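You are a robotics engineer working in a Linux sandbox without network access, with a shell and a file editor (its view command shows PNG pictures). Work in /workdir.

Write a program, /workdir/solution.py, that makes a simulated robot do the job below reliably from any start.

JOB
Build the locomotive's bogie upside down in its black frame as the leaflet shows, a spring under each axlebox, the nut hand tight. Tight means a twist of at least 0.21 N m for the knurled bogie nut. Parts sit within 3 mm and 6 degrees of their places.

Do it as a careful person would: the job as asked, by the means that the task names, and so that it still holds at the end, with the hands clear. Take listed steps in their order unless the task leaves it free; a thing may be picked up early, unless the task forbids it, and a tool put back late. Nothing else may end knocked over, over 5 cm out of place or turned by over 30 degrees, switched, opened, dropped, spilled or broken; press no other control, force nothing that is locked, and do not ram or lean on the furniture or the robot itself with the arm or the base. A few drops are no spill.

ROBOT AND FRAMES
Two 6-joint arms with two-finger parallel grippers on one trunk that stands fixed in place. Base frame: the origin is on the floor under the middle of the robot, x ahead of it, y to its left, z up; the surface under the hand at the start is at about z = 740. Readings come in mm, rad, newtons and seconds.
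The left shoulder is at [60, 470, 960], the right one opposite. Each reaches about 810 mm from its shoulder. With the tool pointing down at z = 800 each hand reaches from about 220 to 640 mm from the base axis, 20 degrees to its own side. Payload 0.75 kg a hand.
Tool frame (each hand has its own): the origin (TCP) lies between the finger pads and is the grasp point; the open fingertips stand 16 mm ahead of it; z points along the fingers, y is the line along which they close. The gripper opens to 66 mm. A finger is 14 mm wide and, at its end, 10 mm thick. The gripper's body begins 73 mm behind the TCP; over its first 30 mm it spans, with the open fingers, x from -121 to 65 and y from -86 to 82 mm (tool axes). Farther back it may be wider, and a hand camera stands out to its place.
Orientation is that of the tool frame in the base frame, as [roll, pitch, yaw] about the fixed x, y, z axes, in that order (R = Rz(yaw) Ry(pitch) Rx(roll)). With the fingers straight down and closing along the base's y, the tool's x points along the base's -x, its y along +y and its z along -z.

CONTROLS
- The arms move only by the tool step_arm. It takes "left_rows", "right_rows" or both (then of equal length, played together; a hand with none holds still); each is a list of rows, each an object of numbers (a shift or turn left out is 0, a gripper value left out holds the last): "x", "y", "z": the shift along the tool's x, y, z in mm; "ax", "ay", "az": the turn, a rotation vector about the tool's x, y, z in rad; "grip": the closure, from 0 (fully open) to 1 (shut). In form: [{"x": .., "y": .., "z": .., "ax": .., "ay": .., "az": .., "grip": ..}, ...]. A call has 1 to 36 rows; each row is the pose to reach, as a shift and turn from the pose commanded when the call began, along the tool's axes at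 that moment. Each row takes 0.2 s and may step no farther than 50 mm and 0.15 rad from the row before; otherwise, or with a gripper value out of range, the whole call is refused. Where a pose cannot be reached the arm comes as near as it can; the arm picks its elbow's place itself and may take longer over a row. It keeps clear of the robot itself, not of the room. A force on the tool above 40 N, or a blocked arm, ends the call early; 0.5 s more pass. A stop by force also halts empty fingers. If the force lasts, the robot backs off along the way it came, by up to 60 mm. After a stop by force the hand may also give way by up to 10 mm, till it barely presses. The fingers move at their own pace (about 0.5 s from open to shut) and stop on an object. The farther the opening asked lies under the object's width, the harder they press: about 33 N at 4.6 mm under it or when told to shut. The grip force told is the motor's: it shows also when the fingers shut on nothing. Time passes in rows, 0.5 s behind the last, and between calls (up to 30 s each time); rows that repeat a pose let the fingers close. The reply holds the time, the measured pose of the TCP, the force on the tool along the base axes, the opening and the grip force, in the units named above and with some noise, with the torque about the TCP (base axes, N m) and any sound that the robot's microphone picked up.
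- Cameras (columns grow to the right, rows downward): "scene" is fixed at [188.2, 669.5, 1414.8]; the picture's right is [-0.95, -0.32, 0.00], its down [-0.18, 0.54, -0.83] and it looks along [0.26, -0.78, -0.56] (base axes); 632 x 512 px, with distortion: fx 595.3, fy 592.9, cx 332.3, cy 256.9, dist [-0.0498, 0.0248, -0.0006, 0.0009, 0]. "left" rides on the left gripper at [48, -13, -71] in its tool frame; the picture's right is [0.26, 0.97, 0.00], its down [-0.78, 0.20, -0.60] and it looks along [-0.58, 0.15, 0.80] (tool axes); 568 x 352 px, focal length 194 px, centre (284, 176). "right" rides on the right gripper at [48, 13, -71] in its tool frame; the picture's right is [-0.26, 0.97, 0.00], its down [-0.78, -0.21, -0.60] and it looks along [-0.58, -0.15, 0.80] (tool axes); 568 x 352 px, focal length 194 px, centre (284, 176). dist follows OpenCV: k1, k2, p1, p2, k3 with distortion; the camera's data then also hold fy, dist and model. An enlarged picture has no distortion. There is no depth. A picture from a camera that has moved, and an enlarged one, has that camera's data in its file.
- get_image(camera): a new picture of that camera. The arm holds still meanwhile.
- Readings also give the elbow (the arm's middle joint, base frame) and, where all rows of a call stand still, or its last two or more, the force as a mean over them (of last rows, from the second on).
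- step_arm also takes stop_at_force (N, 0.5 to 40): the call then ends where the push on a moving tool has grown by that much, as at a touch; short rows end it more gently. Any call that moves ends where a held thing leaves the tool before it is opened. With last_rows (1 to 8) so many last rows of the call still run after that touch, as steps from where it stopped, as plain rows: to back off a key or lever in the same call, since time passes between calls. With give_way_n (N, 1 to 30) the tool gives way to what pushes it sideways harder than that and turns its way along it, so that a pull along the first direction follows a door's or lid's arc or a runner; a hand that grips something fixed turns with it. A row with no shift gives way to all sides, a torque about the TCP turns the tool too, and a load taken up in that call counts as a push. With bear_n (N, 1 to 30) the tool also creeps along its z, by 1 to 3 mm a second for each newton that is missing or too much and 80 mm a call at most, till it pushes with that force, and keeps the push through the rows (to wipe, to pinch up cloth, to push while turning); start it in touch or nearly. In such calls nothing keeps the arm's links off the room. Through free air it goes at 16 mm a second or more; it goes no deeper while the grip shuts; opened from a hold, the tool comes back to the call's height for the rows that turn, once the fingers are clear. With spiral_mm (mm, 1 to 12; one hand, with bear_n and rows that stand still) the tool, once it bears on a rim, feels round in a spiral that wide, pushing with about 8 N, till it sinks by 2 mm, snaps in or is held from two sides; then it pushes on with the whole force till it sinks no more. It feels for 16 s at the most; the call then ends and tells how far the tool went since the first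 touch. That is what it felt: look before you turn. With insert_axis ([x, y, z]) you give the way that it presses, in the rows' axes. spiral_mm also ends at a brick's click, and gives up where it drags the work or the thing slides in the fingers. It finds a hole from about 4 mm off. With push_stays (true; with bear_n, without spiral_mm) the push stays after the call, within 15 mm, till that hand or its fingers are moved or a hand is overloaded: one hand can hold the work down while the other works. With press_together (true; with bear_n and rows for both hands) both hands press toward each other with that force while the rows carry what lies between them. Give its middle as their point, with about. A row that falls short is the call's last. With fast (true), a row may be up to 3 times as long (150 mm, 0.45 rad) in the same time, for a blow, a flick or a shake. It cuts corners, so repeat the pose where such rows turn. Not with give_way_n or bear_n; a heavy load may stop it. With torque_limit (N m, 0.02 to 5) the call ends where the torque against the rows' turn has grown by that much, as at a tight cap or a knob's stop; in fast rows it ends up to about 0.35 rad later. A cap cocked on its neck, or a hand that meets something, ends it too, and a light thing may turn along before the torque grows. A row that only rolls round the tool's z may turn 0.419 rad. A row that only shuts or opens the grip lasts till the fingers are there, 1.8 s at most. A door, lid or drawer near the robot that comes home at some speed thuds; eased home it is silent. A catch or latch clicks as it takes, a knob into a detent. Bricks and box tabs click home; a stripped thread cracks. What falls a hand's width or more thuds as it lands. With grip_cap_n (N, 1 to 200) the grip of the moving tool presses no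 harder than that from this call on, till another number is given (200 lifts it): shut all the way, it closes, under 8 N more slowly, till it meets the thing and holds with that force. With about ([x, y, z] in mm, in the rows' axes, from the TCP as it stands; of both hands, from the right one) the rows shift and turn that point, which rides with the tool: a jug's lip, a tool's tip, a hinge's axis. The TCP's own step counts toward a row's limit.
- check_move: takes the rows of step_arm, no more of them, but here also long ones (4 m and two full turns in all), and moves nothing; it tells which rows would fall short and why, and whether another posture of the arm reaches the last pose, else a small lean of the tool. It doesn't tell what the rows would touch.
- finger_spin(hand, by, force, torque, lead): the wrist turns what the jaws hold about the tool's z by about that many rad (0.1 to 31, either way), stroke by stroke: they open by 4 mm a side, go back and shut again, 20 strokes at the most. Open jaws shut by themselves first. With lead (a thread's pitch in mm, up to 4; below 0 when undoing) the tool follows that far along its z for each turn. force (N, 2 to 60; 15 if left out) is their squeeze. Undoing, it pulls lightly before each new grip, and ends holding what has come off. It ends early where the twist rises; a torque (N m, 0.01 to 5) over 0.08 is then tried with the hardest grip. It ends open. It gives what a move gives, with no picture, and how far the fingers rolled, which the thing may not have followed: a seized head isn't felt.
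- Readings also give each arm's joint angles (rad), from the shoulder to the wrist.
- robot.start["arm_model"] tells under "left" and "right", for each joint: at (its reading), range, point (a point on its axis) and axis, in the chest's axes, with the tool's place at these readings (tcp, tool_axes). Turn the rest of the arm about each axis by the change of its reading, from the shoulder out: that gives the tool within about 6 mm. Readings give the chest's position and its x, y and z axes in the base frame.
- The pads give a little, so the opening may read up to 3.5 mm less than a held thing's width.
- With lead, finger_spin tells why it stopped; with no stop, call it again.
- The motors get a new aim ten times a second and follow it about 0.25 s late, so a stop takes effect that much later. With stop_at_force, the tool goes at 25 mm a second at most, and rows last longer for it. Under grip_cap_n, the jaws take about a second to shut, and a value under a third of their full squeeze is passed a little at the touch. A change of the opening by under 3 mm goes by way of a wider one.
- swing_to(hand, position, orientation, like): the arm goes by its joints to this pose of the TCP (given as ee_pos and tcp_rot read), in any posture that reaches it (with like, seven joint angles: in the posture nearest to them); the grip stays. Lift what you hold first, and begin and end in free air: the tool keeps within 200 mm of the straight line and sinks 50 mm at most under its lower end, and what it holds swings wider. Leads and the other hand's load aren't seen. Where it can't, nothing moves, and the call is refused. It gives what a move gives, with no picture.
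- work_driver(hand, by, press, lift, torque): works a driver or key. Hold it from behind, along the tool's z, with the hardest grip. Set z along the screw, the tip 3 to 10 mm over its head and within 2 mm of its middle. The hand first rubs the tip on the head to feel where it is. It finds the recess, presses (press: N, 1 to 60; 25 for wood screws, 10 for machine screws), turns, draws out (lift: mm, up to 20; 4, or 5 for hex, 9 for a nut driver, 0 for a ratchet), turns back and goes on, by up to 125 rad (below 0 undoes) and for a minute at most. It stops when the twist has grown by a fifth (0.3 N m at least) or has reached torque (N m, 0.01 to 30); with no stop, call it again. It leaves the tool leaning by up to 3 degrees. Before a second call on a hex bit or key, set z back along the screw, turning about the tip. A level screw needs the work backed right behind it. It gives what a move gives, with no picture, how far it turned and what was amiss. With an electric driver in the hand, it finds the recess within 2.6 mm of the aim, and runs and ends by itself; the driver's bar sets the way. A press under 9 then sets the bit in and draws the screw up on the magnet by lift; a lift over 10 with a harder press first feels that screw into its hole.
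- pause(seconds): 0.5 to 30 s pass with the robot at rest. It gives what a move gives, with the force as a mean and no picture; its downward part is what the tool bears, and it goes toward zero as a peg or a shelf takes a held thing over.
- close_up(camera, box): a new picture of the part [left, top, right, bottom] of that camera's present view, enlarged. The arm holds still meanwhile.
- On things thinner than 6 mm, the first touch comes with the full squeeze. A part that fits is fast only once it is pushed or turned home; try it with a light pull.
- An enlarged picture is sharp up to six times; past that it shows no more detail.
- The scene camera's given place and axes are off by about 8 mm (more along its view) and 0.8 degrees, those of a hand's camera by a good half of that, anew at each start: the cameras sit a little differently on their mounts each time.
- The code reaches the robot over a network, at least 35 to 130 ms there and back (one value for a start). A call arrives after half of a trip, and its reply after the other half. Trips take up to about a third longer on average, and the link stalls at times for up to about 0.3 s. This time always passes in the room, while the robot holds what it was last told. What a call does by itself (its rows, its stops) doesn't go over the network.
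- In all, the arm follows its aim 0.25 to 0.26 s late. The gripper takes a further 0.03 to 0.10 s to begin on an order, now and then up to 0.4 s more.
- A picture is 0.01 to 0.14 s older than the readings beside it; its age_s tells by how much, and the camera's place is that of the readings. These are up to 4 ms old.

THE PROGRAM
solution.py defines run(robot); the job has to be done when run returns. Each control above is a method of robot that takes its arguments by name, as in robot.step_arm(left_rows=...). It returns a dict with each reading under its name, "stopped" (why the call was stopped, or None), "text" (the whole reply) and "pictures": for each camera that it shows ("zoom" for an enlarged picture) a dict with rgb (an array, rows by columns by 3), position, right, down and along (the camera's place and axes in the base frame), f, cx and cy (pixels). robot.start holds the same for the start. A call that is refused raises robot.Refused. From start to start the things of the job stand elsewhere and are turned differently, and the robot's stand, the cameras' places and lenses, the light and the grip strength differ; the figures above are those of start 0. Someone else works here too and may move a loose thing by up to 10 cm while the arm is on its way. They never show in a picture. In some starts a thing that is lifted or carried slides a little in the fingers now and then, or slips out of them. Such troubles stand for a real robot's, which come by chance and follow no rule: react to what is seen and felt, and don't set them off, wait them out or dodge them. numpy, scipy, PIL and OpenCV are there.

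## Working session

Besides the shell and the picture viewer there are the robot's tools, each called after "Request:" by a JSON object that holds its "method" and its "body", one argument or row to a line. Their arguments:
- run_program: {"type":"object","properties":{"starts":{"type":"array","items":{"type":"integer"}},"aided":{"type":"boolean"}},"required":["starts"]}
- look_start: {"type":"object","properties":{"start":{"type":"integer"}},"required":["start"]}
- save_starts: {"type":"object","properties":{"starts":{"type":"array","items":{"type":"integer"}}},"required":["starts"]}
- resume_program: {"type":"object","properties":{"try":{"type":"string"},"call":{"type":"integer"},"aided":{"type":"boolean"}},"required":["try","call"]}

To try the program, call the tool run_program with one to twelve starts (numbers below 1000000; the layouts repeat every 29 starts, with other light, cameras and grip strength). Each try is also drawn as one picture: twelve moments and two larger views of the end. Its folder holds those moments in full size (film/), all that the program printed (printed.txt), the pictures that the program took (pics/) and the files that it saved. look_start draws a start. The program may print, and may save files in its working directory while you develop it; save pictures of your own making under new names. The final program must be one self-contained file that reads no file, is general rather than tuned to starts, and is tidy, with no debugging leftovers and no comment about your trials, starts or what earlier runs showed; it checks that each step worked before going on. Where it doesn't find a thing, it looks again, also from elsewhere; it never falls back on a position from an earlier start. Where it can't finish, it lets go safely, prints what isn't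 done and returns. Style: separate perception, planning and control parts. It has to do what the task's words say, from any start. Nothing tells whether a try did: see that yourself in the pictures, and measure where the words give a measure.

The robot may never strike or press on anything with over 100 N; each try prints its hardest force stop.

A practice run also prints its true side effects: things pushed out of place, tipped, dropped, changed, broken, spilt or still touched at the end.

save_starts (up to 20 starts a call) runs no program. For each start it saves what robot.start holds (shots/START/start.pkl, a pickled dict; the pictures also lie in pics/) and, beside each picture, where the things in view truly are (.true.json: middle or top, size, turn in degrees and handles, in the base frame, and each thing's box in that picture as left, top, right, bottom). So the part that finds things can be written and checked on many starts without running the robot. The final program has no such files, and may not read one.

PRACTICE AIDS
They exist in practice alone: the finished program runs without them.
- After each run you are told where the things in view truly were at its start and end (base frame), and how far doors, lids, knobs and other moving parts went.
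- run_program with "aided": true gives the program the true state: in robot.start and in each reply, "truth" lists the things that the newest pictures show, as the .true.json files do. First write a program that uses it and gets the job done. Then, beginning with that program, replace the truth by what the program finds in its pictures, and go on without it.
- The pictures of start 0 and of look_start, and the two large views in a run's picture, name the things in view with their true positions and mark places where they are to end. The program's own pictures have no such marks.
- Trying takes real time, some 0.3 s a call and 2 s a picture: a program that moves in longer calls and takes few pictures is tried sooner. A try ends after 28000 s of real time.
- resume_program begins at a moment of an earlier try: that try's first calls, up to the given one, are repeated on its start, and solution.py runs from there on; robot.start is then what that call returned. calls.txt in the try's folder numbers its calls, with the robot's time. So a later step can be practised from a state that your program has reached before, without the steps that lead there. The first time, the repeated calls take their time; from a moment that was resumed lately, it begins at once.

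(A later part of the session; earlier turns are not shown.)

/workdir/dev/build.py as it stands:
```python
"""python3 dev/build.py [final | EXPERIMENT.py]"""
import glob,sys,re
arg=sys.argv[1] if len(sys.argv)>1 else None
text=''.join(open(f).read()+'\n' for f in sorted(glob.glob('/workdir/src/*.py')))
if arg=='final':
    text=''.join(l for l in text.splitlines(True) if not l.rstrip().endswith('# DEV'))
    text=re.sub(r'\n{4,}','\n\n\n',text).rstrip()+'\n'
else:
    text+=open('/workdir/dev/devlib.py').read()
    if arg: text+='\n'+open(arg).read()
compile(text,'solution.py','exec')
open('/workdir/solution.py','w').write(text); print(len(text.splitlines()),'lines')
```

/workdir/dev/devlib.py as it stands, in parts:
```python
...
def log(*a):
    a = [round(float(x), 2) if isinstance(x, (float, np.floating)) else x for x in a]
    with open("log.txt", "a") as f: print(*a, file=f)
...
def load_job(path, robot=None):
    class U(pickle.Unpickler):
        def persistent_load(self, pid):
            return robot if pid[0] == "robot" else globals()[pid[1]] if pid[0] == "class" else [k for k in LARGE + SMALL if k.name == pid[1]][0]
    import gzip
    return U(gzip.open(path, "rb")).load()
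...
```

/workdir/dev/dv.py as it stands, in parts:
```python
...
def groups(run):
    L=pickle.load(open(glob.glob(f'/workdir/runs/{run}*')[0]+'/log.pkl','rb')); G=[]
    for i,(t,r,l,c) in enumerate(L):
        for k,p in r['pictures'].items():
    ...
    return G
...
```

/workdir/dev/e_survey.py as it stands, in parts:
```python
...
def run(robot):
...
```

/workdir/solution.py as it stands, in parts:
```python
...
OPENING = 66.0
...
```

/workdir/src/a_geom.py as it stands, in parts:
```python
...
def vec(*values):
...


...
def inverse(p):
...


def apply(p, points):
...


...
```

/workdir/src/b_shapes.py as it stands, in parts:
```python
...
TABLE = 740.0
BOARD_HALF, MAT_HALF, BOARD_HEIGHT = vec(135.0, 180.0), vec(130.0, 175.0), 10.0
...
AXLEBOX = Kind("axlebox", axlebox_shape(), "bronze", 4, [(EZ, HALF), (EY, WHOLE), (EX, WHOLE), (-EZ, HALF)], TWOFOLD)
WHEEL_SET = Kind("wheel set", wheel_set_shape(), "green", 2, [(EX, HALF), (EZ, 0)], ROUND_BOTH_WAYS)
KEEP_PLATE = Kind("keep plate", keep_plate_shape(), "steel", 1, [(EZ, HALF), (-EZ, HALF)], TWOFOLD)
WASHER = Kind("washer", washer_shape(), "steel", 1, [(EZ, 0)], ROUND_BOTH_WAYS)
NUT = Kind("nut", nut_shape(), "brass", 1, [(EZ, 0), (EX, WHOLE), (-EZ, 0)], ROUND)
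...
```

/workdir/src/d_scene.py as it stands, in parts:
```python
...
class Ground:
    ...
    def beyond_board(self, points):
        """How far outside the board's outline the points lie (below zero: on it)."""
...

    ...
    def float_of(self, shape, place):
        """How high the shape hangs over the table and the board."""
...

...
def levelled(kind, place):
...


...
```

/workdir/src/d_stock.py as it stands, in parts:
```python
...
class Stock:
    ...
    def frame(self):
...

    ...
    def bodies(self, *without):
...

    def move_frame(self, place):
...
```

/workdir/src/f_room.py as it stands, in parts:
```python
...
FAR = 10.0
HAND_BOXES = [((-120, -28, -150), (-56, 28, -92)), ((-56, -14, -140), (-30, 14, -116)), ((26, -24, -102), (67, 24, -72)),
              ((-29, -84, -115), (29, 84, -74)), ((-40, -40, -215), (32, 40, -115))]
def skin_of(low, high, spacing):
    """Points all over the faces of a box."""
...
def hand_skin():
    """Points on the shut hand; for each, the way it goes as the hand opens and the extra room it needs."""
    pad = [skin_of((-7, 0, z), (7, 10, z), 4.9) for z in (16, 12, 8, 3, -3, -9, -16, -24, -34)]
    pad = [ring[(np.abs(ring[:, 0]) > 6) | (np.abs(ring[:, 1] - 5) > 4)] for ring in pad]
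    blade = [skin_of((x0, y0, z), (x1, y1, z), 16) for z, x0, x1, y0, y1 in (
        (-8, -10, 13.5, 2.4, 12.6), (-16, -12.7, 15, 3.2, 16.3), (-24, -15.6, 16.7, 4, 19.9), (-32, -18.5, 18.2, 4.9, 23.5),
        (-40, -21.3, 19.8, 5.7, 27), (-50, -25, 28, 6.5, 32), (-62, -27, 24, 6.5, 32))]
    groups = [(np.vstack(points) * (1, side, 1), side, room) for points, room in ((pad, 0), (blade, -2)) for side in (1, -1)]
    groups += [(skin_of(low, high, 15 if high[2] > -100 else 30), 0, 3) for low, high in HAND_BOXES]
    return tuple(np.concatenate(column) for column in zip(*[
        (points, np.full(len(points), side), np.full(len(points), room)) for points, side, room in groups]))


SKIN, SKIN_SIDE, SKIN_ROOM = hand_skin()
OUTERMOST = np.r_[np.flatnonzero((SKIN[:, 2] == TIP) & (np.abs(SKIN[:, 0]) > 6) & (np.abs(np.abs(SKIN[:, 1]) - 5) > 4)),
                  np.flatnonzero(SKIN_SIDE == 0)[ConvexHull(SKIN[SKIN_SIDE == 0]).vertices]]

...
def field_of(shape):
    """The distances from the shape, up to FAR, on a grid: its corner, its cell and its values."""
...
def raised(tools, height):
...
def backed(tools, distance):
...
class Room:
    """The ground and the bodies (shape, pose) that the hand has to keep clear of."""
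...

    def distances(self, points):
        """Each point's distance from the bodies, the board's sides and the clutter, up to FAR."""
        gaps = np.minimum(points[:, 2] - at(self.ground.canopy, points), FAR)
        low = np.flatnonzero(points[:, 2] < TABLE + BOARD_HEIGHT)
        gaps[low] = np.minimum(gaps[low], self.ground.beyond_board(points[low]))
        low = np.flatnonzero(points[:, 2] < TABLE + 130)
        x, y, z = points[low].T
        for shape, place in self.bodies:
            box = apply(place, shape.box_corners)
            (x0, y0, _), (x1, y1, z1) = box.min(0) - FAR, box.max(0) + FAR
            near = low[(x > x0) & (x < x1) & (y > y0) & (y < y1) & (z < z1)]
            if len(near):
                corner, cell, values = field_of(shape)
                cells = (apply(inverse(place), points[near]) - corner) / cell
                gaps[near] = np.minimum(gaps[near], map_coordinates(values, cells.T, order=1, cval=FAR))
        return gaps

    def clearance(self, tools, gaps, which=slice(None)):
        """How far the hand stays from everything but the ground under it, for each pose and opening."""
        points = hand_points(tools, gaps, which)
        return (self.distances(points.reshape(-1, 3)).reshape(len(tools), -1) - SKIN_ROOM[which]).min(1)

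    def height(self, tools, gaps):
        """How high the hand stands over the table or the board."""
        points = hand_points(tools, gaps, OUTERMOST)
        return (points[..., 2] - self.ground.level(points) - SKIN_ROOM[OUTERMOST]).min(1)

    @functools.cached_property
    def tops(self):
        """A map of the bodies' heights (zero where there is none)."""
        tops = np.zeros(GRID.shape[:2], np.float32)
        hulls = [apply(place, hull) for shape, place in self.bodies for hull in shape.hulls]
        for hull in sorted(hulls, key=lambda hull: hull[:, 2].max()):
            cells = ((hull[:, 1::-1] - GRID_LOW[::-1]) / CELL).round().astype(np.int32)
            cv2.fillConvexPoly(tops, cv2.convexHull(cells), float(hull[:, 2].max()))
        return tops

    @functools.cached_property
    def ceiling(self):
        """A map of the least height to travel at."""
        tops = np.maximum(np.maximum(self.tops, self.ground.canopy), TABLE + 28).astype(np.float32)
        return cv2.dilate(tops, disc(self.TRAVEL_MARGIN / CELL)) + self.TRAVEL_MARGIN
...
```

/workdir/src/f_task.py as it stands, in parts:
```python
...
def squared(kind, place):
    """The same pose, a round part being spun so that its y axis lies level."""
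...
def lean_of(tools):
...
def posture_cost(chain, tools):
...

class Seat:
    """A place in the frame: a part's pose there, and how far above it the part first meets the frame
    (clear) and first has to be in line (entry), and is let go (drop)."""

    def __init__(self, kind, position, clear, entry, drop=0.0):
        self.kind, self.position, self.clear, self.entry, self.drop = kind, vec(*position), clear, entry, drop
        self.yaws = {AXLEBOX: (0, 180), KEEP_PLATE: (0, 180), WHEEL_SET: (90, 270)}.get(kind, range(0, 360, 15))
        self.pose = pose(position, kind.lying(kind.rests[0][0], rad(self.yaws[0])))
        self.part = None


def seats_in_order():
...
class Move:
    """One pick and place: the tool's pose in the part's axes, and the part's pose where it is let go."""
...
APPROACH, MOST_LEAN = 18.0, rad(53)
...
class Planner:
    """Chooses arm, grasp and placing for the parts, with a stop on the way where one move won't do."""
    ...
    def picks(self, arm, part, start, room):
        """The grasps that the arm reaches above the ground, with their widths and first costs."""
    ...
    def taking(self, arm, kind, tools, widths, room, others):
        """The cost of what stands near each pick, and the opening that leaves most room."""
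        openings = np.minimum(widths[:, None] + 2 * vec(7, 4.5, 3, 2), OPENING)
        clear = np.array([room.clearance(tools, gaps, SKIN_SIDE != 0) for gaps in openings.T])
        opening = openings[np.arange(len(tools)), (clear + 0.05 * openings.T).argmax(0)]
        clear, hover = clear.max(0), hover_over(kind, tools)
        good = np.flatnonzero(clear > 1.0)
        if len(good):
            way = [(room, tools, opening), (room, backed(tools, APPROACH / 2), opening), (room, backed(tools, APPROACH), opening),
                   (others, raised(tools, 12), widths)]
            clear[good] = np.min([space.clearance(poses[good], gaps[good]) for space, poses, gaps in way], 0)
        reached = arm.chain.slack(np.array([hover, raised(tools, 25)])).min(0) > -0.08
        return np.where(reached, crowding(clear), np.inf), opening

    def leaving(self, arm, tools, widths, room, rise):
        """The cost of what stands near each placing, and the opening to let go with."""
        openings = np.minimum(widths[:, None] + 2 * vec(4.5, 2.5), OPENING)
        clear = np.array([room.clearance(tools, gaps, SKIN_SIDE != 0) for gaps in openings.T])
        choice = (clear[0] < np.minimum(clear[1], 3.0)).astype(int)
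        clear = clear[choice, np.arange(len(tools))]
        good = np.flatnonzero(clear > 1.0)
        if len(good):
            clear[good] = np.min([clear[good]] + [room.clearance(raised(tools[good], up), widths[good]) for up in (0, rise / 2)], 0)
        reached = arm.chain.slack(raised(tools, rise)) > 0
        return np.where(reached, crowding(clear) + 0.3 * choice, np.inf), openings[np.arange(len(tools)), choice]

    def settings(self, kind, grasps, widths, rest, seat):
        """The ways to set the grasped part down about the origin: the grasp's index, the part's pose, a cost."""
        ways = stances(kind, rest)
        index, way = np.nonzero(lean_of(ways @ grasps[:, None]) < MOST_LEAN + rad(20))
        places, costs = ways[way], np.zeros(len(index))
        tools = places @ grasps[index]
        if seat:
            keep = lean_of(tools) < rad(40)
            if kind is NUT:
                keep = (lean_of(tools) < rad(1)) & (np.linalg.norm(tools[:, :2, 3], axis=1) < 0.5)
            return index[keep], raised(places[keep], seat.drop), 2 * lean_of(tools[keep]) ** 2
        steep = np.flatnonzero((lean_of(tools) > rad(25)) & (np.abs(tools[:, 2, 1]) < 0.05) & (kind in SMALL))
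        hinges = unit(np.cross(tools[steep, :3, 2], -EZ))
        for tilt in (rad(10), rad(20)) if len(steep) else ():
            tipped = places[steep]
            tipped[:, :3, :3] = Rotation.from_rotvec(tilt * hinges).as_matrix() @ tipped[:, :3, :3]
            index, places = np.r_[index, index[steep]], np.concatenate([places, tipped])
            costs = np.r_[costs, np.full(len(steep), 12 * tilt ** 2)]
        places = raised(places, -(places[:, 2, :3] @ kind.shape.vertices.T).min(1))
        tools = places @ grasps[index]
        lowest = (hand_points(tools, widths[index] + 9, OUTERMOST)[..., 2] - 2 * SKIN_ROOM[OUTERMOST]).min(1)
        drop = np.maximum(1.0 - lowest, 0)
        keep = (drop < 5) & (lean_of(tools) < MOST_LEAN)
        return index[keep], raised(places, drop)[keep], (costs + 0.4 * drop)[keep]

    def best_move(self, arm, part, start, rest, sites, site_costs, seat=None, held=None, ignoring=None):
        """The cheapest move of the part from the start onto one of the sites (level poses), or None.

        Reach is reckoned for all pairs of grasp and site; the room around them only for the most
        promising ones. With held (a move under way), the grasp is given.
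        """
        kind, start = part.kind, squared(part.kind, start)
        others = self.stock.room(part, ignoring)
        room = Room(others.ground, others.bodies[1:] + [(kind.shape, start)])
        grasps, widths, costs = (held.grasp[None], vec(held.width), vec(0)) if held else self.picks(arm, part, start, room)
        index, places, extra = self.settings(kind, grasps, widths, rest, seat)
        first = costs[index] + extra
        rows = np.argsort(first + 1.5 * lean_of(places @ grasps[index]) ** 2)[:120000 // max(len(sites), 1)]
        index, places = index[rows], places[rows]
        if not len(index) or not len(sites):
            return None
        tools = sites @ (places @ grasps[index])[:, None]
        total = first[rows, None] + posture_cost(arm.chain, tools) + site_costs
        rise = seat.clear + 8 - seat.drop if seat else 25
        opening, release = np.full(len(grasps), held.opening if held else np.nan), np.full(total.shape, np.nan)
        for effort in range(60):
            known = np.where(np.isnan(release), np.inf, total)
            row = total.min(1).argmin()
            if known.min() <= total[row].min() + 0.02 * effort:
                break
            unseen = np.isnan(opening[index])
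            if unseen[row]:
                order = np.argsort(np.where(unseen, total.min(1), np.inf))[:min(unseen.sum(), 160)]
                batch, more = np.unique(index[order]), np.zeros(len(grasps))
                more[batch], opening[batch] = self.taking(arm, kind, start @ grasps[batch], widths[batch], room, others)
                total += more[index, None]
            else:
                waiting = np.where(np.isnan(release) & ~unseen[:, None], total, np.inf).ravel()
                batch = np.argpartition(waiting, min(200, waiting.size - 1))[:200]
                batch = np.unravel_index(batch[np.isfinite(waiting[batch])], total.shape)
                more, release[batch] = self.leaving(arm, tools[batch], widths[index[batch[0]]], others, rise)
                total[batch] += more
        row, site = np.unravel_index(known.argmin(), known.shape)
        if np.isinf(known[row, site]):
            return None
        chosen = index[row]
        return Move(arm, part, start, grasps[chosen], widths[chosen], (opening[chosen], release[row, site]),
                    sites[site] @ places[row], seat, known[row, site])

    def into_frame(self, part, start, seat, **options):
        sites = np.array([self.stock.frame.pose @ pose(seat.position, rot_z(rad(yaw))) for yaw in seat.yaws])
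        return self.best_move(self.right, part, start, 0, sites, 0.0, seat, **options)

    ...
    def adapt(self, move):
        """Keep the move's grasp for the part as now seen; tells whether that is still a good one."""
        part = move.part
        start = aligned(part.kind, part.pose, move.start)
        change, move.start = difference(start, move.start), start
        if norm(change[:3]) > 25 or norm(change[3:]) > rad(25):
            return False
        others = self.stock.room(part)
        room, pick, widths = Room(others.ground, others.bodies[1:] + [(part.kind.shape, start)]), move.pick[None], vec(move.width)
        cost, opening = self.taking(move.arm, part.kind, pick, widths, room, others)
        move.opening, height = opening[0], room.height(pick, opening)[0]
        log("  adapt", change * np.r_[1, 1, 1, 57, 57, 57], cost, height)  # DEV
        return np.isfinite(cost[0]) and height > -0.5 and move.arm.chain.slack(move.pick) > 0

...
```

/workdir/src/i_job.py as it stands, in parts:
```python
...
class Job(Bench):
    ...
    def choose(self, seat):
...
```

```bash
cd /workdir; cat > /tmp/p2.py <<'EOF'
exec(open('/workdir/dev/env.py').read())
import time,sys
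for n in map(int,sys.argv[1:]):
    j=load_job('/workdir/dev/stock%d.pk'%n); S=j.stock; j.planner=Planner(S,j.left,j.right); j.search=lambda *a:None
    out=[]; T0=time.time(); L=log; log=lambda *a:None
    for seat in seats_in_order():
        for k in range(6):
            t=time.time()
            try: m=j.choose(seat)
            except Trouble as e: out.append('[%s %.1fs]'%(e,time.time()-t)); break
            ln=np.degrees(lean_of(np.array([m.pick,m.goal@m.grasp])))
            out.append('%s%s(%d,%d)%s c%.1f l%d/%d w%d %.1fs;'%(m.arm.side[0].upper(),m.part.kind.name[:2],*m.start[:2,3],'' if m.seat else '>(%d,%d)'%tuple(m.goal[:2,3]),m.cost,*ln,m.width,time.time()-t))
            if m.seat: m.part.seat=seat; S.move_frame(S.frame.pose); break
            m.part.pose=levelled(m.part.kind,m.goal); m.part.pose=raised(m.part.pose,-S.ground.float_of(*m.part.body))
    print(n,'%.0fs'%(time.time()-T0),' '.join(out))
EOF
(timeout 550 python3 /tmp/p2.py 1 3 4 6 > /tmp/o1 2>&1 & timeout 550 python3 /tmp/p2.py 7 10 12 13 > /tmp/o2 2>&1; wait); cat /tmp/o1 /tmp/o2
```

```text
1 36s Rsp(346,25) c4.7 l0/0 w11 1.2s; Rsp(530,-131) c6.6 l0/0 w11 0.8s; Rsp(584,-154) c2.3 l7/7 w11 12.2s; [no spring can be reached 0.0s] Rax(397,60) c1.8 l22/22 w18 0.5s; Rax(394,105) c5.0 l37/37 w18 2.8s; Lax(332,140)>(416,0) c3.1 l15/15 w30 1.7s; Rax(416,0) c2.1 l7/7 w18 0.9s; Lax(447,254)>(400,-80) c6.1 l22/47 w30 0.7s; Rax(400,-80) c0.6 l0/0 w18 0.5s; Rwh(545,74) c2.3 l49/22 w13 2.9s; Lwh(543,179)>(448,64) c5.8 l0/0 w13 1.2s; Rwh(448,64) c0.8 l21/14 w13 0.5s; Rke(527,-41) c1.3 l22/22 w44 1.1s; Rwa(388,-38) c0.9 l0/0 w22 8.1s; Rnu(352,-170) c0.2 l0/0 w27 0.7s;
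3 35s Rsp(283,-60) c1.0 l0/0 w11 6.0s; Rsp(514,-233) c1.0 l0/0 w11 5.7s; [no spring can be reached 1.5s] [no spring can be reached 1.3s] Rax(478,-167) c0.5 l0/0 w18 0.4s; Rax(572,-199) c0.6 l19/0 w18 0.4s; Rax(411,29)>(384,-16) c1.7 l15/15 w30 3.9s; Rax(384,-16) c0.4 l0/0 w18 1.0s; Lax(294,177)>(384,-16) c1.4 l7/7 w18 1.9s; Rax(384,-16) c0.4 l0/0 w18 1.1s; Rwh(501,12) c0.7 l21/14 w13 0.6s; Lwh(501,117)>(400,0) c1.9 l1/0 w13 2.6s; Rwh(400,0) c0.2 l0/0 w13 0.5s; Rke(479,-102) c0.2 l0/0 w44 0.8s; Rwa(340,-97) c0.9 l0/0 w22 7.4s; Rnu(381,-168) c0.2 l0/0 w27 0.4s;
4 72s Rsp(537,-109) c2.1 l7/7 w11 10.5s; Lsp(522,35)>(368,16) c2.4 l15/14 w11 17.2s; Rsp(368,16) c1.0 l0/0 w11 7.6s; Lsp(592,140)>(368,16) c2.2 l15/14 w11 7.9s; Rsp(368,16) c1.0 l0/0 w11 7.2s; [no spring can be reached 0.0s] Rax(411,-139) c1.2 l19/15 w18 0.7s; Rax(290,93) c1.4 l21/7 w18 0.2s; Lax(389,157)>(368,32) c2.6 l7/7 w30 2.2s; Rax(368,32) c0.7 l0/0 w18 1.1s; Lax(578,221)>(368,16) c2.9 l5/20 w18 1.3s; Rax(368,16) c0.6 l0/0 w18 0.9s; Rwh(433,117) c1.2 l33/15 w13 0.6s; Lwh(471,273)>(400,64) c4.1 l15/0 w13 1.2s; Rwh(400,64) c0.5 l16/7 w13 0.5s; Rke(475,-43) c0.3 l7/7 w44 1.0s; Rwa(336,-41) c0.9 l0/0 w22 11.0s; Rnu(332,-167) c0.2 l0/0 w27 0.4s;
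6 38s Rsp(552,-191) c1.0 l0/0 w11 5.7s; Rsp(288,63) c1.2 l0/0 w11 3.1s; Rsp(383,21) c1.3 l0/0 w11 6.8s; Rsp(342,49) c1.3 l0/0 w11 6.9s; Rax(340,-174) c0.4 l0/0 w18 0.6s; Lax(296,141)>(368,0) c2.4 l15/14 w18 1.2s; Rax(368,0) c0.4 l0/0 w18 0.6s; Lax(400,248)>(368,0) c2.5 l7/7 w30 1.5s; Rax(368,0) c0.9 l0/0 w18 0.8s; [no axlebox can be reached 0.0s] Rwh(498,61) c1.1 l33/15 w13 0.4s; Lwh(540,192)>(400,48) c3.9 l2/0 w13 1.2s; Rwh(400,48) c0.4 l16/7 w13 0.4s; Rke(476,-53) c0.3 l7/7 w44 1.1s; Rwa(337,-47) c0.9 l0/0 w22 7.7s; Rnu(279,19) c0.2 l0/0 w27 0.3s;
7 63s Rsp(360,-158) c1.0 l0/0 w11 5.0s; Lsp(444,255)>(416,-16) c2.2 l7/7 w11 8.7s; Rsp(416,-16) c1.0 l0/0 w11 6.3s; Lsp(594,165)>(416,-16) c4.6 l7/7 w11 5.7s; Rsp(416,-16) c1.0 l0/0 w11 5.3s; Lsp(585,236)>(416,-16) c2.5 l7/7 w11 6.7s; Rsp(416,-16) c1.0 l0/0 w11 6.0s; Rax(344,-57) c0.7 l21/0 w18 0.6s; Lax(356,216)>(416,0) c2.9 l10/7 w18 1.4s; Rax(416,0) c0.7 l0/0 w18 0.8s; Lax(407,247)>(416,0) c3.0 l7/7 w18 1.6s; Rax(416,0) c0.7 l0/0 w18 0.5s; [no axlebox can be reached 0.5s] Rwh(472,-219) c0.2 l0/0 w13 0.4s; Lwh(504,146)>(448,48) c5.4 l0/0 w13 2.2s; Rwh(448,48) c0.7 l21/14 w13 0.4s; Rke(528,-50) c1.0 l15/14 w44 1.0s; Rwa(390,-45) c0.9 l0/0 w22 7.5s; Rnu(318,73)>(448,-64) c1.3 l7/7 w27 1.9s; Rnu(448,-64) c0.2 l0/0 w27 0.5s;
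10 105s Rsp(415,-165) c1.0 l0/0 w11 7.0s; Rsp(381,61)>(400,-96) c1.6 l15/14 w11 27.1s; Rsp(400,-96) c1.0 l0/0 w11 7.1s; Rsp(329,94)>(400,-96) c1.9 l14/14 w11 22.9s; Rsp(400,-96) c1.0 l0/0 w11 6.3s; Lsp(516,217)>(416,-16) c2.1 l7/7 w11 9.1s; Rsp(416,-16) c1.1 l0/0 w11 5.4s; Rax(351,-168) c0.4 l0/0 w18 0.6s; Rax(480,-176) c0.4 l0/0 w18 0.5s; Rax(469,-127) c0.4 l0/0 w18 0.6s; Lax(449,197)>(416,0) c2.8 l7/7 w18 2.3s; Rax(416,0) c0.8 l0/0 w18 1.1s; Rwh(552,66) c2.5 l49/22 w13 3.1s; Lwh(612,221)>(448,48) c5.5 l9/14 w13 1.2s; Rwh(448,48) c0.7 l21/15 w13 0.7s; Rke(527,-51) c1.0 l14/14 w44 1.1s; Rwa(389,-46) c0.9 l0/0 w22 7.6s; Rnu(344,-104)>(432,-208) c1.6 l19/29 w27 1.5s; Rnu(432,-208) c0.2 l0/0 w27 0.4s;
12 44s Rsp(368,-126) c1.0 l0/0 w11 6.5s; Rsp(274,104) c2.3 l7/7 w11 8.0s; Lsp(386,70)>(368,-16) c1.4 l0/0 w11 11.0s; Rsp(368,-16) c1.0 l0/0 w11 2.8s; Rsp(579,-108)>(512,-384) c4.5 l14/40 w11 3.3s; Rsp(512,-384) c1.0 l0/0 w11 2.6s; Rax(411,-129) c0.4 l0/0 w18 0.3s; Lax(324,137)>(384,16) c1.6 l0/0 w18 1.4s; Rax(384,16) c0.6 l0/0 w18 0.4s; [no axlebox can be reached 0.4s] [no axlebox can be reached 0.5s] Rwh(511,68) c1.7 l45/7 w13 0.2s; Lwh(651,325)>(400,48) c4.0 l13/7 w13 0.7s; Rwh(400,48) c0.4 l16/7 w13 0.3s; Rke(482,-51) c0.4 l7/7 w44 0.4s; Rwa(343,-46) c0.9 l0/0 w22 3.8s; [no nut can be reached 1.6s]
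13 26s Rsp(525,-114) c1.2 l0/0 w11 2.8s; Rsp(682,-244)>(560,-208) c1.8 l22/22 w11 3.9s; Rsp(560,-208) c1.0 l0/0 w11 2.6s; Lsp(515,92)>(432,-32) c3.9 l15/14 w11 5.0s; Rsp(432,-32) c1.1 l0/0 w11 1.6s; Lsp(437,259)>(432,-32) c4.2 l15/14 w11 2.1s; Rsp(432,-32) c1.1 l0/0 w11 1.5s; Rax(485,-159) c0.6 l0/0 w18 0.3s; Rax(470,49) c1.7 l22/22 w18 0.1s; Rax(440,138)>(528,-208) c4.3 l42/29 w30 1.1s; Rax(528,-208) c0.4 l0/0 w18 0.3s; [no axlebox can be reached 0.0s] Lwh(644,68)>(544,48) c13.7 l36/26 w13 0.8s; Rwh(544,48) c1.8 l36/22 w13 0.2s; Lwh(661,240)>(544,48) c13.1 l15/16 w13 0.9s; Rwh(544,48) c1.7 l36/22 w13 0.2s; [no keep plate can be reached 1.6s] Rwa(483,-42) c0.3 l7/7 w22 0.4s; Rnu(437,-112) c0.4 l13/0 w27 0.2s;
```

```bash
cd /workdir; python3 - <<'EOF'
p='/workdir/src/f_task.py'; s=open(p).read()
old=s[s.index("    def best_move(self"):s.index("    def into_frame(")]
new='''    def best_move(self, arm, part, start, rest, sites, site_costs, seat=None, held=None, ignoring=None):
        """The cheapest move of the part from the start onto one of the sites (level poses), or None.

        Reach is reckoned for all pairs of grasp and site; the room around them only for the most
        promising ones. With held (a move under way), the grasp is given.
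        """
        kind, start = part.kind, squared(part.kind, start)
        others = self.stock.room(part, ignoring)
        room = others.with_body(kind.shape, start)
        grasps, widths, costs = (held.grasp[None], vec(held.width), vec(0)) if held else self.picks(arm, part, start, room)
        index, places, extra = self.settings(kind, grasps, widths, rest, seat)
        if not len(index) or not len(sites):
            return None
        _, samples, alike = np.unique((places @ grasps[index])[:, :3].reshape(-1, 12).round(1) + 0.0, True, True, axis=0)
        tools, alike = sites @ (places @ grasps[index])[samples, None], alike.ravel()
        placing = posture_cost(arm.chain, tools) + site_costs
        rise = seat.clear + 8 - seat.drop if seat else 25
        opening, release = np.full(len(grasps), held.opening if held else np.nan), np.full(placing.shape, np.nan)
        for effort in itertools.count():
            picking, unseen = costs[index] + extra, np.isnan(opening[index])
            hoped, checked = picking + placing.min(1)[alike], np.where(np.isnan(release), np.inf, placing)
            known = np.where(unseen, np.inf, picking + checked.min(1)[alike])
            if known.min() <= hoped.min() + 0.05 * effort or effort > 40:
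                break
            if unseen[hoped.argmin()]:
                batch = np.unique(index[cheapest(np.where(unseen, hoped, np.inf), 60 + 12 * effort)])
                more, opening[batch] = self.taking(arm, kind, start @ grasps[batch], widths[batch], room, others)
                costs[batch] += more
            else:
                lead = np.full(len(samples), np.inf)
                np.minimum.at(lead, alike[~unseen], picking[~unseen])
                batch = cheapest(np.where(np.isnan(release), lead[:, None] + placing, np.inf).ravel(), 60 + 12 * effort)
                batch = np.unravel_index(batch, placing.shape)
                more, release[batch] = self.leaving(arm, tools[batch], widths[index[samples[batch[0]]]], others, rise)
                placing[batch] += more
        row = known.argmin()
        if np.isinf(known[row]):
            return None
        chosen, site = index[row], checked[alike[row]].argmin()
        return Move(arm, part, start, grasps[chosen], widths[chosen], (opening[chosen], release[alike[row], site]),
                    sites[site] @ places[row], seat, known[row])

'''
s=s.replace(old,new)
s=s.replace('''class Seat:''','''def cheapest(costs, count):
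    """The indices of the lowest finite costs."""
    order = np.argsort(costs)[:count]
    return order[np.isfinite(costs[order])]


class Seat:''')
s=s.replace("""        self.yaws = {AXLEBOX: (0, 180), KEEP_PLATE: (0, 180), WHEEL_SET: (90, 270)}.get(kind, range(0, 360, 15))
""","""        self.yaws = {WHEEL_SET: (90, 270), WASHER: range(0, 360, 45), NUT: range(0, 360, 45)}.get(kind, (0, 180))
""")
s=s.replace("""        tools = places @ grasps[index]
        if seat:
""","""        if kind.rests[rest][1] == 0:
            closing = (places @ grasps[index])[:, :2, 1]
            places[:, :3, :3] = Rotation.from_euler("z", np.arctan2(*closing.T)[:, None]).as_matrix() @ places[:, :3, :3]
        tools = places @ grasps[index]
        if seat:
""")
s=s.replace("""        places, costs = ways[way], np.zeros(len(index))
""","""        places, costs = ways[way], np.zeros(len(index))
        if not len(index):
            return index, places, costs
""")
s=s.replace("room, pick, widths = Room(others.ground, others.bodies[1:] + [(part.kind.shape, start)]), move.pick","room, pick, widths = others.with_body(part.kind.shape, start), move.pick")
s=s.replace("""        openings = np.minimum(widths[:, None] + 2 * vec(7, 4.5, 3, 2), OPENING)
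        clear = np.array([room.clearance(tools, gaps, SKIN_SIDE != 0) for gaps in openings.T])
""","""        openings = np.minimum(widths[:, None] + 2 * vec(7, 4, 2.3), OPENING)
        clear = np.array([room.clearance(tools, gaps, FINGER_SKIN) for gaps in openings.T])
""")
s=s.replace("""            way = [(room, tools, opening), (room, backed(tools, APPROACH / 2), opening), (room, backed(tools, APPROACH), opening),
                   (others, raised(tools, 12), widths)]
            clear[good] = np.min([space.clearance(poses[good], gaps[good]) for space, poses, gaps in way], 0)
""","""            way = [(room, tools, opening, BODY_SKIN), (room, backed(tools, APPROACH / 2), opening, FINGER_SKIN),
                   (room, backed(tools, APPROACH), opening, slice(None)), (others, raised(tools, 12), widths, FINGER_SKIN)]
            clear[good] = np.min([clear[good]] + [space.clearance(poses[good], gaps[good], skin) for space, poses, gaps, skin in way], 0)
""")
s=s.replace("room.clearance(tools, gaps, SKIN_SIDE != 0)","room.clearance(tools, gaps, FINGER_SKIN)")
s=s.replace("[room.clearance(raised(tools[good], up), widths[good]) for up in (0, rise / 2)]","[room.clearance(tools[good], widths[good])]")
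open(p,'w').write(s)
p='/workdir/src/f_room.py'; s=open(p).read()
s=s.replace("OUTERMOST = np.r_","FINGER_SKIN, BODY_SKIN = np.flatnonzero(SKIN_SIDE), np.flatnonzero(SKIN_SIDE == 0)\nOUTERMOST = np.r_").replace("np.flatnonzero(SKIN_SIDE == 0)[ConvexHull(SKIN[SKIN_SIDE == 0]).vertices]","BODY_SKIN[ConvexHull(SKIN[BODY_SKIN]).vertices]")
s=s.replace("""    groups += [(skin_of(low, high, 15 if high[2] > -100 else 30), 0, 3) for low, high in HAND_BOXES]
""","""    for low, high in HAND_BOXES:
        fine, coarse = skin_of(low, high, 14), skin_of(low, high, 26)
        groups.append((np.vstack([fine[fine[:, 2] > -80], coarse[(coarse[:, 2] <= -80) & (coarse[:, 2] > low[2])]]), 0, 3))
""")
s=s.replace('''    def distances(self''','''    def with_body(self, shape, place):
        return Room(self.ground, self.bodies[1:] + [(shape, place)])

    def distances(self''')
old=s[s.index("        gaps = np.minimum(points[:, 2]"):s.index("    def clearance(")]
new='''        gaps = np.minimum(points[:, 2] - at(self.ground.canopy, points), FAR)
        low = np.flatnonzero(points[:, 2] < TABLE + BOARD_HEIGHT)
        gaps[low] = np.minimum(gaps[low], self.ground.beyond_board(points[low]))
        low = np.flatnonzero(points[:, 2] < at(self.skyline, points))
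        x, y, z = points[low].T
        for shape, place in self.bodies:
            box = apply(place, shape.box_corners)
            (x0, y0, _), (x1, y1, z1) = box.min(0) - FAR, box.max(0) + FAR
            near = low[(x > x0) & (x < x1) & (y > y0) & (y < y1) & (z < z1)]
            if len(near):
                corner, cell, values = field_of(shape)
                cells = (apply(inverse(place), points[near]) - corner) / cell
                gaps[near] = np.minimum(gaps[near], map_coordinates(values, cells.T, order=1, cval=FAR))
        return gaps

'''
s=s.replace(old,new)
s=s.replace('''    @functools.cached_property
    def ceiling''','''    @functools.cached_property
    def skyline(self):
        """A map of the height above which no body is near."""
        return cv2.dilate(self.tops, np.ones((round(2 * FAR / CELL) + 1,) * 2)) + FAR

    @functools.cached_property
    def ceiling''')
open(p,'w').write(s)
EOF
cat > /tmp/p3.py <<'EOF'
import cProfile,pstats,sys
sys.argv=['x','10']
cProfile.run(open('/tmp/p2.py').read(),'/tmp/prof')
pstats.Stats('/tmp/prof').sort_stats('tottime').print_stats(14)
EOF
python3 /tmp/p3.py | cut -c1-900 | grep -v '^$'
```

```text
10 9s Rsp(415,-165) c1.0 l0/0 w11 0.6s; Rsp(381,61)>(400,-96) c1.6 l15/14 w11 1.6s; Rsp(400,-96) c1.0 l0/0 w11 0.4s; Rsp(329,94)>(400,-96) c1.9 l14/14 w11 1.4s; Rsp(400,-96) c1.0 l0/0 w11 0.4s; Lsp(516,217)>(416,-16) c2.2 l7/7 w11 0.6s; Rsp(416,-16) c1.1 l0/0 w11 0.5s; Rax(351,-168) c0.4 l0/0 w18 0.2s; Rax(480,-176) c0.4 l0/0 w18 0.1s; Rax(469,-127) c0.4 l0/0 w18 0.1s; Lax(449,197)>(416,0) c2.8 l7/7 w18 0.3s; Rax(416,0) c0.8 l0/0 w18 0.1s; Rwh(552,66) c2.6 l47/15 w13 1.6s; Lwh(612,221)>(448,48) c5.5 l9/14 w13 0.2s; Rwh(448,48) c0.7 l21/15 w13 0.1s; Rke(527,-51) c1.0 l14/14 w44 0.2s; Rwa(389,-46) c0.8 l0/0 w22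 0.4s; Rnu(344,-104)>(432,-208) c1.6 l19/29 w27 0.5s; Rnu(432,-208) c0.2 l0/0 w27 0.1s;
Mon Dec 21 11:49:56 2026    /tmp/prof
         1430076 function calls (1412864 primitive calls) in 10.229 seconds
   Ordered by: internal time
   List reduced from 2688 to 14 due to restriction <14>
   ncalls  tottime  percall  cumtime  percall filename:lineno(function)
     1570    2.028    0.001    2.578    0.002 /workdir/src/d_scene.py:10(at)
      817    1.583    0.002    1.591    0.002 /workdir/src/f_room.py:39(hand_points)
      767    1.127    0.001    4.210    0.005 /workdir/src/f_room.py:79(distances)
       12    0.626    0.052    1.572    0.131 /workdir/src/f_task.py:265(free_sites)
     1379    0.516    0.000    0.516    0.000 {built-in method scipy.ndimage._nd_image.geometric_transform}
    55045    0.498    0.000    0.498    0.000 {method 'reduce' of 'numpy.ufunc' objects}
    15075    0.306    0.000    0.306    0.000 {method 'astype' of 'numpy.ndarray' objects}
    22696    0.243    0.000    0.250    0.000 /workdir/src/a_geom.py:69(apply)
      240    0.218    0.001    0.218    0.001 {method 'argsort' of 'numpy.ndarray' objects}
        6    0.172    0.029    0.715    0.119 /workdir/src/f_task.py:38(grasps_of)
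      222    0.162    0.001    0.237    0.001 /workdir/src/e_kin.py:28(joints)
      240    0.157    0.001    0.160    0.001 /workdir/src/a_geom.py:181(heights)
      824    0.134    0.000    0.386    0.000 /workdir/src/d_scene.py:107(beyond_board)
```

```bash
cd /workdir
cp /tmp/p2.py dev/t_plan.py; python3 dev/build.py
```

```text
2381 lines
```

Request:
{"method": "run_program", "body": {
  "starts": [2,10],
  "aided": true
}}

```text
start 2: the program ran to its end; ended at 402 s after 262 calls; force stops 0; side effects: none; picture: runs/018_start2/film.png
truly, at the start (base frame, mm): bogie frame middle [512.0, -227.0, 779.0], turned 10.0 degrees; bogie spring middle [343.0, -9.0, 747.0], turned -158.0 degrees; bronze axlebox middle [400.0, 175.0, 761.0], turned 74.0 degrees; bogie spring middle [341.0, 114.0, 747.0], turned 149.0 degrees; bronze axlebox middle [642.0, 153.0, 751.0], turned 94.0 degrees; bogie spring middle [345.0, 199.0, 746.0], turned 90.0 degrees; bronze axlebox middle [427.0, 104.0, 761.0], turned -15.0 degrees; bogie spring middle [323.0, -105.0, 747.0], turned 114.0 degrees; bronze axlebox middle [317.0, 238.0, 751.0], turned -118.0 degrees; wheel set middle [545.0, 169.0, 791.0], turned -90.0 degrees; wheel set middle [545.0, 64.0, 791.0], turned -90.0 degrees; keep plate middle [525.0, -50.0, 764.0], turned 0.0 degrees; thick washer middle [387.0, -45.0, 760.0], turned -90.0 degrees; knurled bogie nut middle [479.0, -128.0, 759.0], turned 7.0 degrees; bogie parts board middle [487.0, 45.0, 766.0], turned -90.0 degrees; whistle disc middle [509.0, 343.0, 758.0], turned -90.0 degrees
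truly, at the end (base frame, mm): bogie frame middle [512.0, -227.0, 779.0], turned 10.0 degrees; bogie spring middle [576.0, -246.0, 761.0], turned -150.0 degrees; bronze axlebox middle [400.0, 175.0, 761.0], turned 75.0 degrees; bogie spring middle [448.0, -208.0, 761.0], turned 68.0 degrees; bronze axlebox middle [642.0, 153.0, 751.0], turned 94.0 degrees; bogie spring middle [345.0, 199.0, 746.0], turned 90.0 degrees; bronze axlebox middle [427.0, 104.0, 761.0], turned -15.0 degrees; bogie spring middle [567.0, -187.0, 761.0], turned 80.0 degrees; bronze axlebox middle [317.0, 238.0, 751.0], turned -118.0 degrees; wheel set middle [545.0, 169.0, 791.0], turned -90.0 degrees; wheel set middle [545.0, 64.0, 791.0], turned -90.0 degrees; keep plate middle [525.0, -50.0, 764.0], turned 0.0 degrees; thick washer middle [387.0, -45.0, 760.0], turned -90.0 degrees; knurled bogie nut middle [479.0, -128.0, 759.0], turned 7.0 degrees; valve bonnet middle [513.0, 465.0, 768.0], turned -90.0 degrees; copper washer middle [513.0, 400.0, 759.0], turned -90.0 degrees
Not done: the spring could not be fitted

start 10: the program ran to its end; ended at 827 s after 588 calls; force stops 0; side effects: none; picture: runs/018_start10/film.png
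truly, at the start (base frame, mm): bogie frame middle [523.0, -347.0, 779.0], turned -12.0 degrees; bogie spring middle [514.0, 219.0, 757.0], turned 65.0 degrees; bronze axlebox middle [467.0, -126.0, 761.0], turned -25.0 degrees; bogie spring middle [379.0, 62.0, 757.0], turned -115.0 degrees; bronze axlebox middle [447.0, 199.0, 761.0], turned 52.0 degrees; bogie spring middle [326.0, 95.0, 747.0], turned 71.0 degrees; bronze axlebox middle [477.0, -175.0, 751.0], turned 144.0 degrees; bogie spring middle [413.0, -165.0, 747.0], turned -15.0 degrees; bronze axlebox middle [349.0, -168.0, 751.0], turned 1.0 degrees; wheel set middle [598.0, 220.0, 783.0], turned 90.0 degrees; wheel set middle [545.0, 64.0, 791.0], turned -90.0 degrees; keep plate middle [525.0, -50.0, 764.0], turned 0.0 degrees; thick washer middle [387.0, -45.0, 760.0], turned -90.0 degrees; knurled bogie nut middle [342.0, -104.0, 752.0], turned 3.0 degrees; bogie parts board middle [487.0, 45.0, 766.0], turned -90.0 degrees; bogie leaflet middle [766.0, -187.0, 873.0], turned -83.0 degrees
truly, at the end (base frame, mm): bogie frame middle [532.0, -352.0, 779.0], turned -8.0 degrees; bogie spring middle [596.0, -330.0, 761.0], turned -98.0 degrees; bronze axlebox middle [587.0, -390.0, 779.0], turned -8.0 degrees; bogie spring middle [476.0, -314.0, 761.0], turned 177.0 degrees; bronze axlebox middle [447.0, 199.0, 761.0], turned 52.0 degrees; bogie spring middle [587.0, -390.0, 761.0], turned 35.0 degrees; bronze axlebox middle [476.0, -314.0, 779.0], turned 172.0 degrees; bogie spring middle [468.0, -373.0, 761.0], turned 22.0 degrees; bronze axlebox middle [468.0, -373.0, 779.0], turned -8.0 degrees; wheel set middle [598.0, 220.0, 783.0], turned 90.0 degrees; wheel set middle [545.0, 64.0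, 791.0], turned -90.0 degrees; keep plate middle [525.0, -50.0, 764.0], turned 0.0 degrees; thick washer middle [387.0, -45.0, 760.0], turned -90.0 degrees; knurled bogie nut middle [342.0, -104.0, 752.0], turned 3.0 degrees; valve bonnet middle [513.0, 465.0, 768.0], turned -90.0 degrees; pivot pin middle [510.0, 530.0, 761.0], turned -90.0 degrees
Not done: the axlebox could not be fitted
```

```bash
cd /workdir; grep -v "rows\|ease\|view\|spot" runs/018_start2/log.txt | cut -c1-260 | awk '!s[$0]++' | tail -n +8 | head -60
```

```text
  !! 7 get_image None {'taken': ''} taken
  !! 8 step_arm None {"left joints allow a turn about the tool's z of": [4.887, -1.222]} 
  !! 9 get_image None {'taken': ''} taken
  !! 10 close_up None {'4.00 times; it has an f, cx and cy of its own': ''} 4.00 times; it has an f, cx and cy of its own
  !! 11 close_up None {'4.00 times; it has an f, cx and cy of its own': ''} 4.00 times; it has an f, cx and cy of its own
  fingers 0.97
  !! 12 step_arm None {"left joints allow a turn about the tool's z of": [4.363, -1.745]} 
  !! 13 get_image None {'taken': ''} taken
  !! 14 step_arm None {"left joints allow a turn about the tool's z of": [2.618, -3.316]} 
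  !! 15 get_image None {'taken': ''} taken
  !! 16 step_arm None {"left joints allow a turn about the tool's z of": [1.571, -4.363]} 
  !! 17 get_image None {'taken': ''} taken
  !! 18 step_arm None {"left joints allow a turn about the tool's z of": [1.047, -4.887]} 
  !! 19 get_image None {'taken': ''} taken
  !! 20 step_arm None {"left joints allow a turn about the tool's z of": [1.047, -4.887]} 
  !! 21 get_image None {'taken': ''} taken
[ 2.84  7.8   2.27  1.84  1.02  1.91  0.74  1.14  2.44 11.38] [[-0.   -0.13 -0.22 -3.09 -0.24 -1.86  0.76 -2.32 -1.43 -0.13  0.1  -0.22]
 [-0.   -0.    0.   -0.    0.   -0.   -0.   -0.   -0.   -0.    0.    0.  ]] {'board': array([481.47,  37.18,  -0.01])}
  !! 22 step_arm None {"left joints allow a turn about the tool's z of": [2.967, -2.967]} 
  !! 23 step_arm None {"right joints allow a turn about the tool's z of": [1.92, -4.014]} 
  !! 24 get_image None {'taken': ''} taken
board right 0.56 0.8 274 [477.47  36.24 723.92]
  !! 25 step_arm None {"right joints allow a turn about the tool's z of": [5.061, -0.873]} 
  !! 26 get_image None {'taken': ''} taken
  !! 27 step_arm None {"right joints allow a turn about the tool's z of": [5.061, -1.047]} 
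  !! 28 get_image None {'taken': ''} taken
  !! 29 step_arm None {"right joints allow a turn about the tool's z of": [4.189, -1.745]} 
  !! 30 get_image None {'taken': ''} taken
  !! 31 close_up None {'4.00 times; it has an f, cx and cy of its own': ''} 4.00 times; it has an f, cx and cy of its own
  !! 32 close_up None {'4.00 times; it has an f, cx and cy of its own': ''} 4.00 times; it has an f, cx and cy of its own
  fingers 0.98
  !! 33 step_arm None {"right joints allow a turn about the tool's z of": [3.142, -2.793]} 
  !! 34 get_image None {'taken': ''} taken
  !! 35 step_arm None {"right joints allow a turn about the tool's z of": [1.047, -4.887]} 
  !! 36 get_image None {'taken': ''} taken
  !! 37 step_arm None {"right joints allow a turn about the tool's z of": [1.047, -4.887]} 
  !! 38 get_image None {'taken': ''} taken
  !! 39 step_arm None {"right joints allow a turn about the tool's z of": [0.873, -5.236]} 
  !! 40 get_image None {'taken': ''} taken
  !! 41 step_arm None {"right joints allow a turn about the tool's z of": [0.698, -5.236]} 
  !! 42 get_image None {'taken': ''} taken
[ 2.66  7.8   2.3   1.53  1.01  1.86  0.74  1.19  2.6  11.69  2.42  1.3   1.54  1.69  2.02  1.99  2.4   1.03  2.59  1.49] [[ 1.26 -0.13 -0.23 -3.08 -0.23 -1.72  0.75 -2.33 -1.43 -0.14  0.1  -0.23]
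 [ 1.53  0.49 -0.81 -3.47 -1.14  0.69  8.94  1.6  -3.06  0.06 -0.45 -0.03]] {'board': array([490.9 ,  46.64,   0.01])}
large wheel set 0.66 0.58 [547.95 172.79 792.3 ] [-3.52 -1.75  2.01]
large wheel set 0.65 0.43 [555.65  68.19 788.68] [-0.56 -0.16  0.44]
large keep plate 0.85 0.79 [529.06 -48.33 765.65] [-1.1  -1.22  1.57]
large frame 0.73 0.69 [ 518.28 -225.71  741.4 ] [-0.19  0.73  1.53]
  !! 43 step_arm None {"right joints allow a turn about the tool's z of": [2.094, -3.84]} 
  !! 44 step_arm None {"right joints allow a turn about the tool's z of": [2.094, -3.84]} 
  !! 45 close_up None {'2.17 times; it has an f, cx and cy of its own': ''} 2.17 times; it has an f, cx and cy of its own
  !! 46 close_up None {'6.00 times; it has an f, cx and cy of its own': ''} 6.00 times; it has an f, cx and cy of its own
  !! 47 close_up None {'6.00 times; it has an f, cx and cy of its own': ''} 6.00 times; it has an f, cx and cy of its own
  !! 48 close_up None {'6.00 times; it has an f, cx and cy of its own': ''} 6.00 times; it has an f, cx and cy of its own
  !! 49 close_up None {'6.00 times; it has an f, cx and cy of its own': ''} 6.00 times; it has an f, cx and cy of its own
  !! 50 close_up None {'6.00 times; it has an f, cx and cy of its own': ''} 6.00 times; it has an f, cx and cy of its own
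  !! 51 close_up None {'6.00 times; it has an f, cx and cy of its own': ''} 6.00 times; it has an f, cx and cy of its own
  !! 52 close_up None {'6.00 times; it has an f, cx and cy of its own': ''} 6.00 times; it has an f, cx and cy of its own
  !! 53 close_up None {'6.00 times; it has an f, cx and cy of its own': ''} 6.00 times; it has an f, cx and cy of its own
  !! 54 close_up None {'6.00 times; it has an f, cx and cy of its own': ''} 6.00 times; it has an f, cx and cy of its own
  !! 55 close_up None {'6.00 times; it has an f, cx and cy of its own': ''} 6.00 times; it has an f, cx and cy of its own
```

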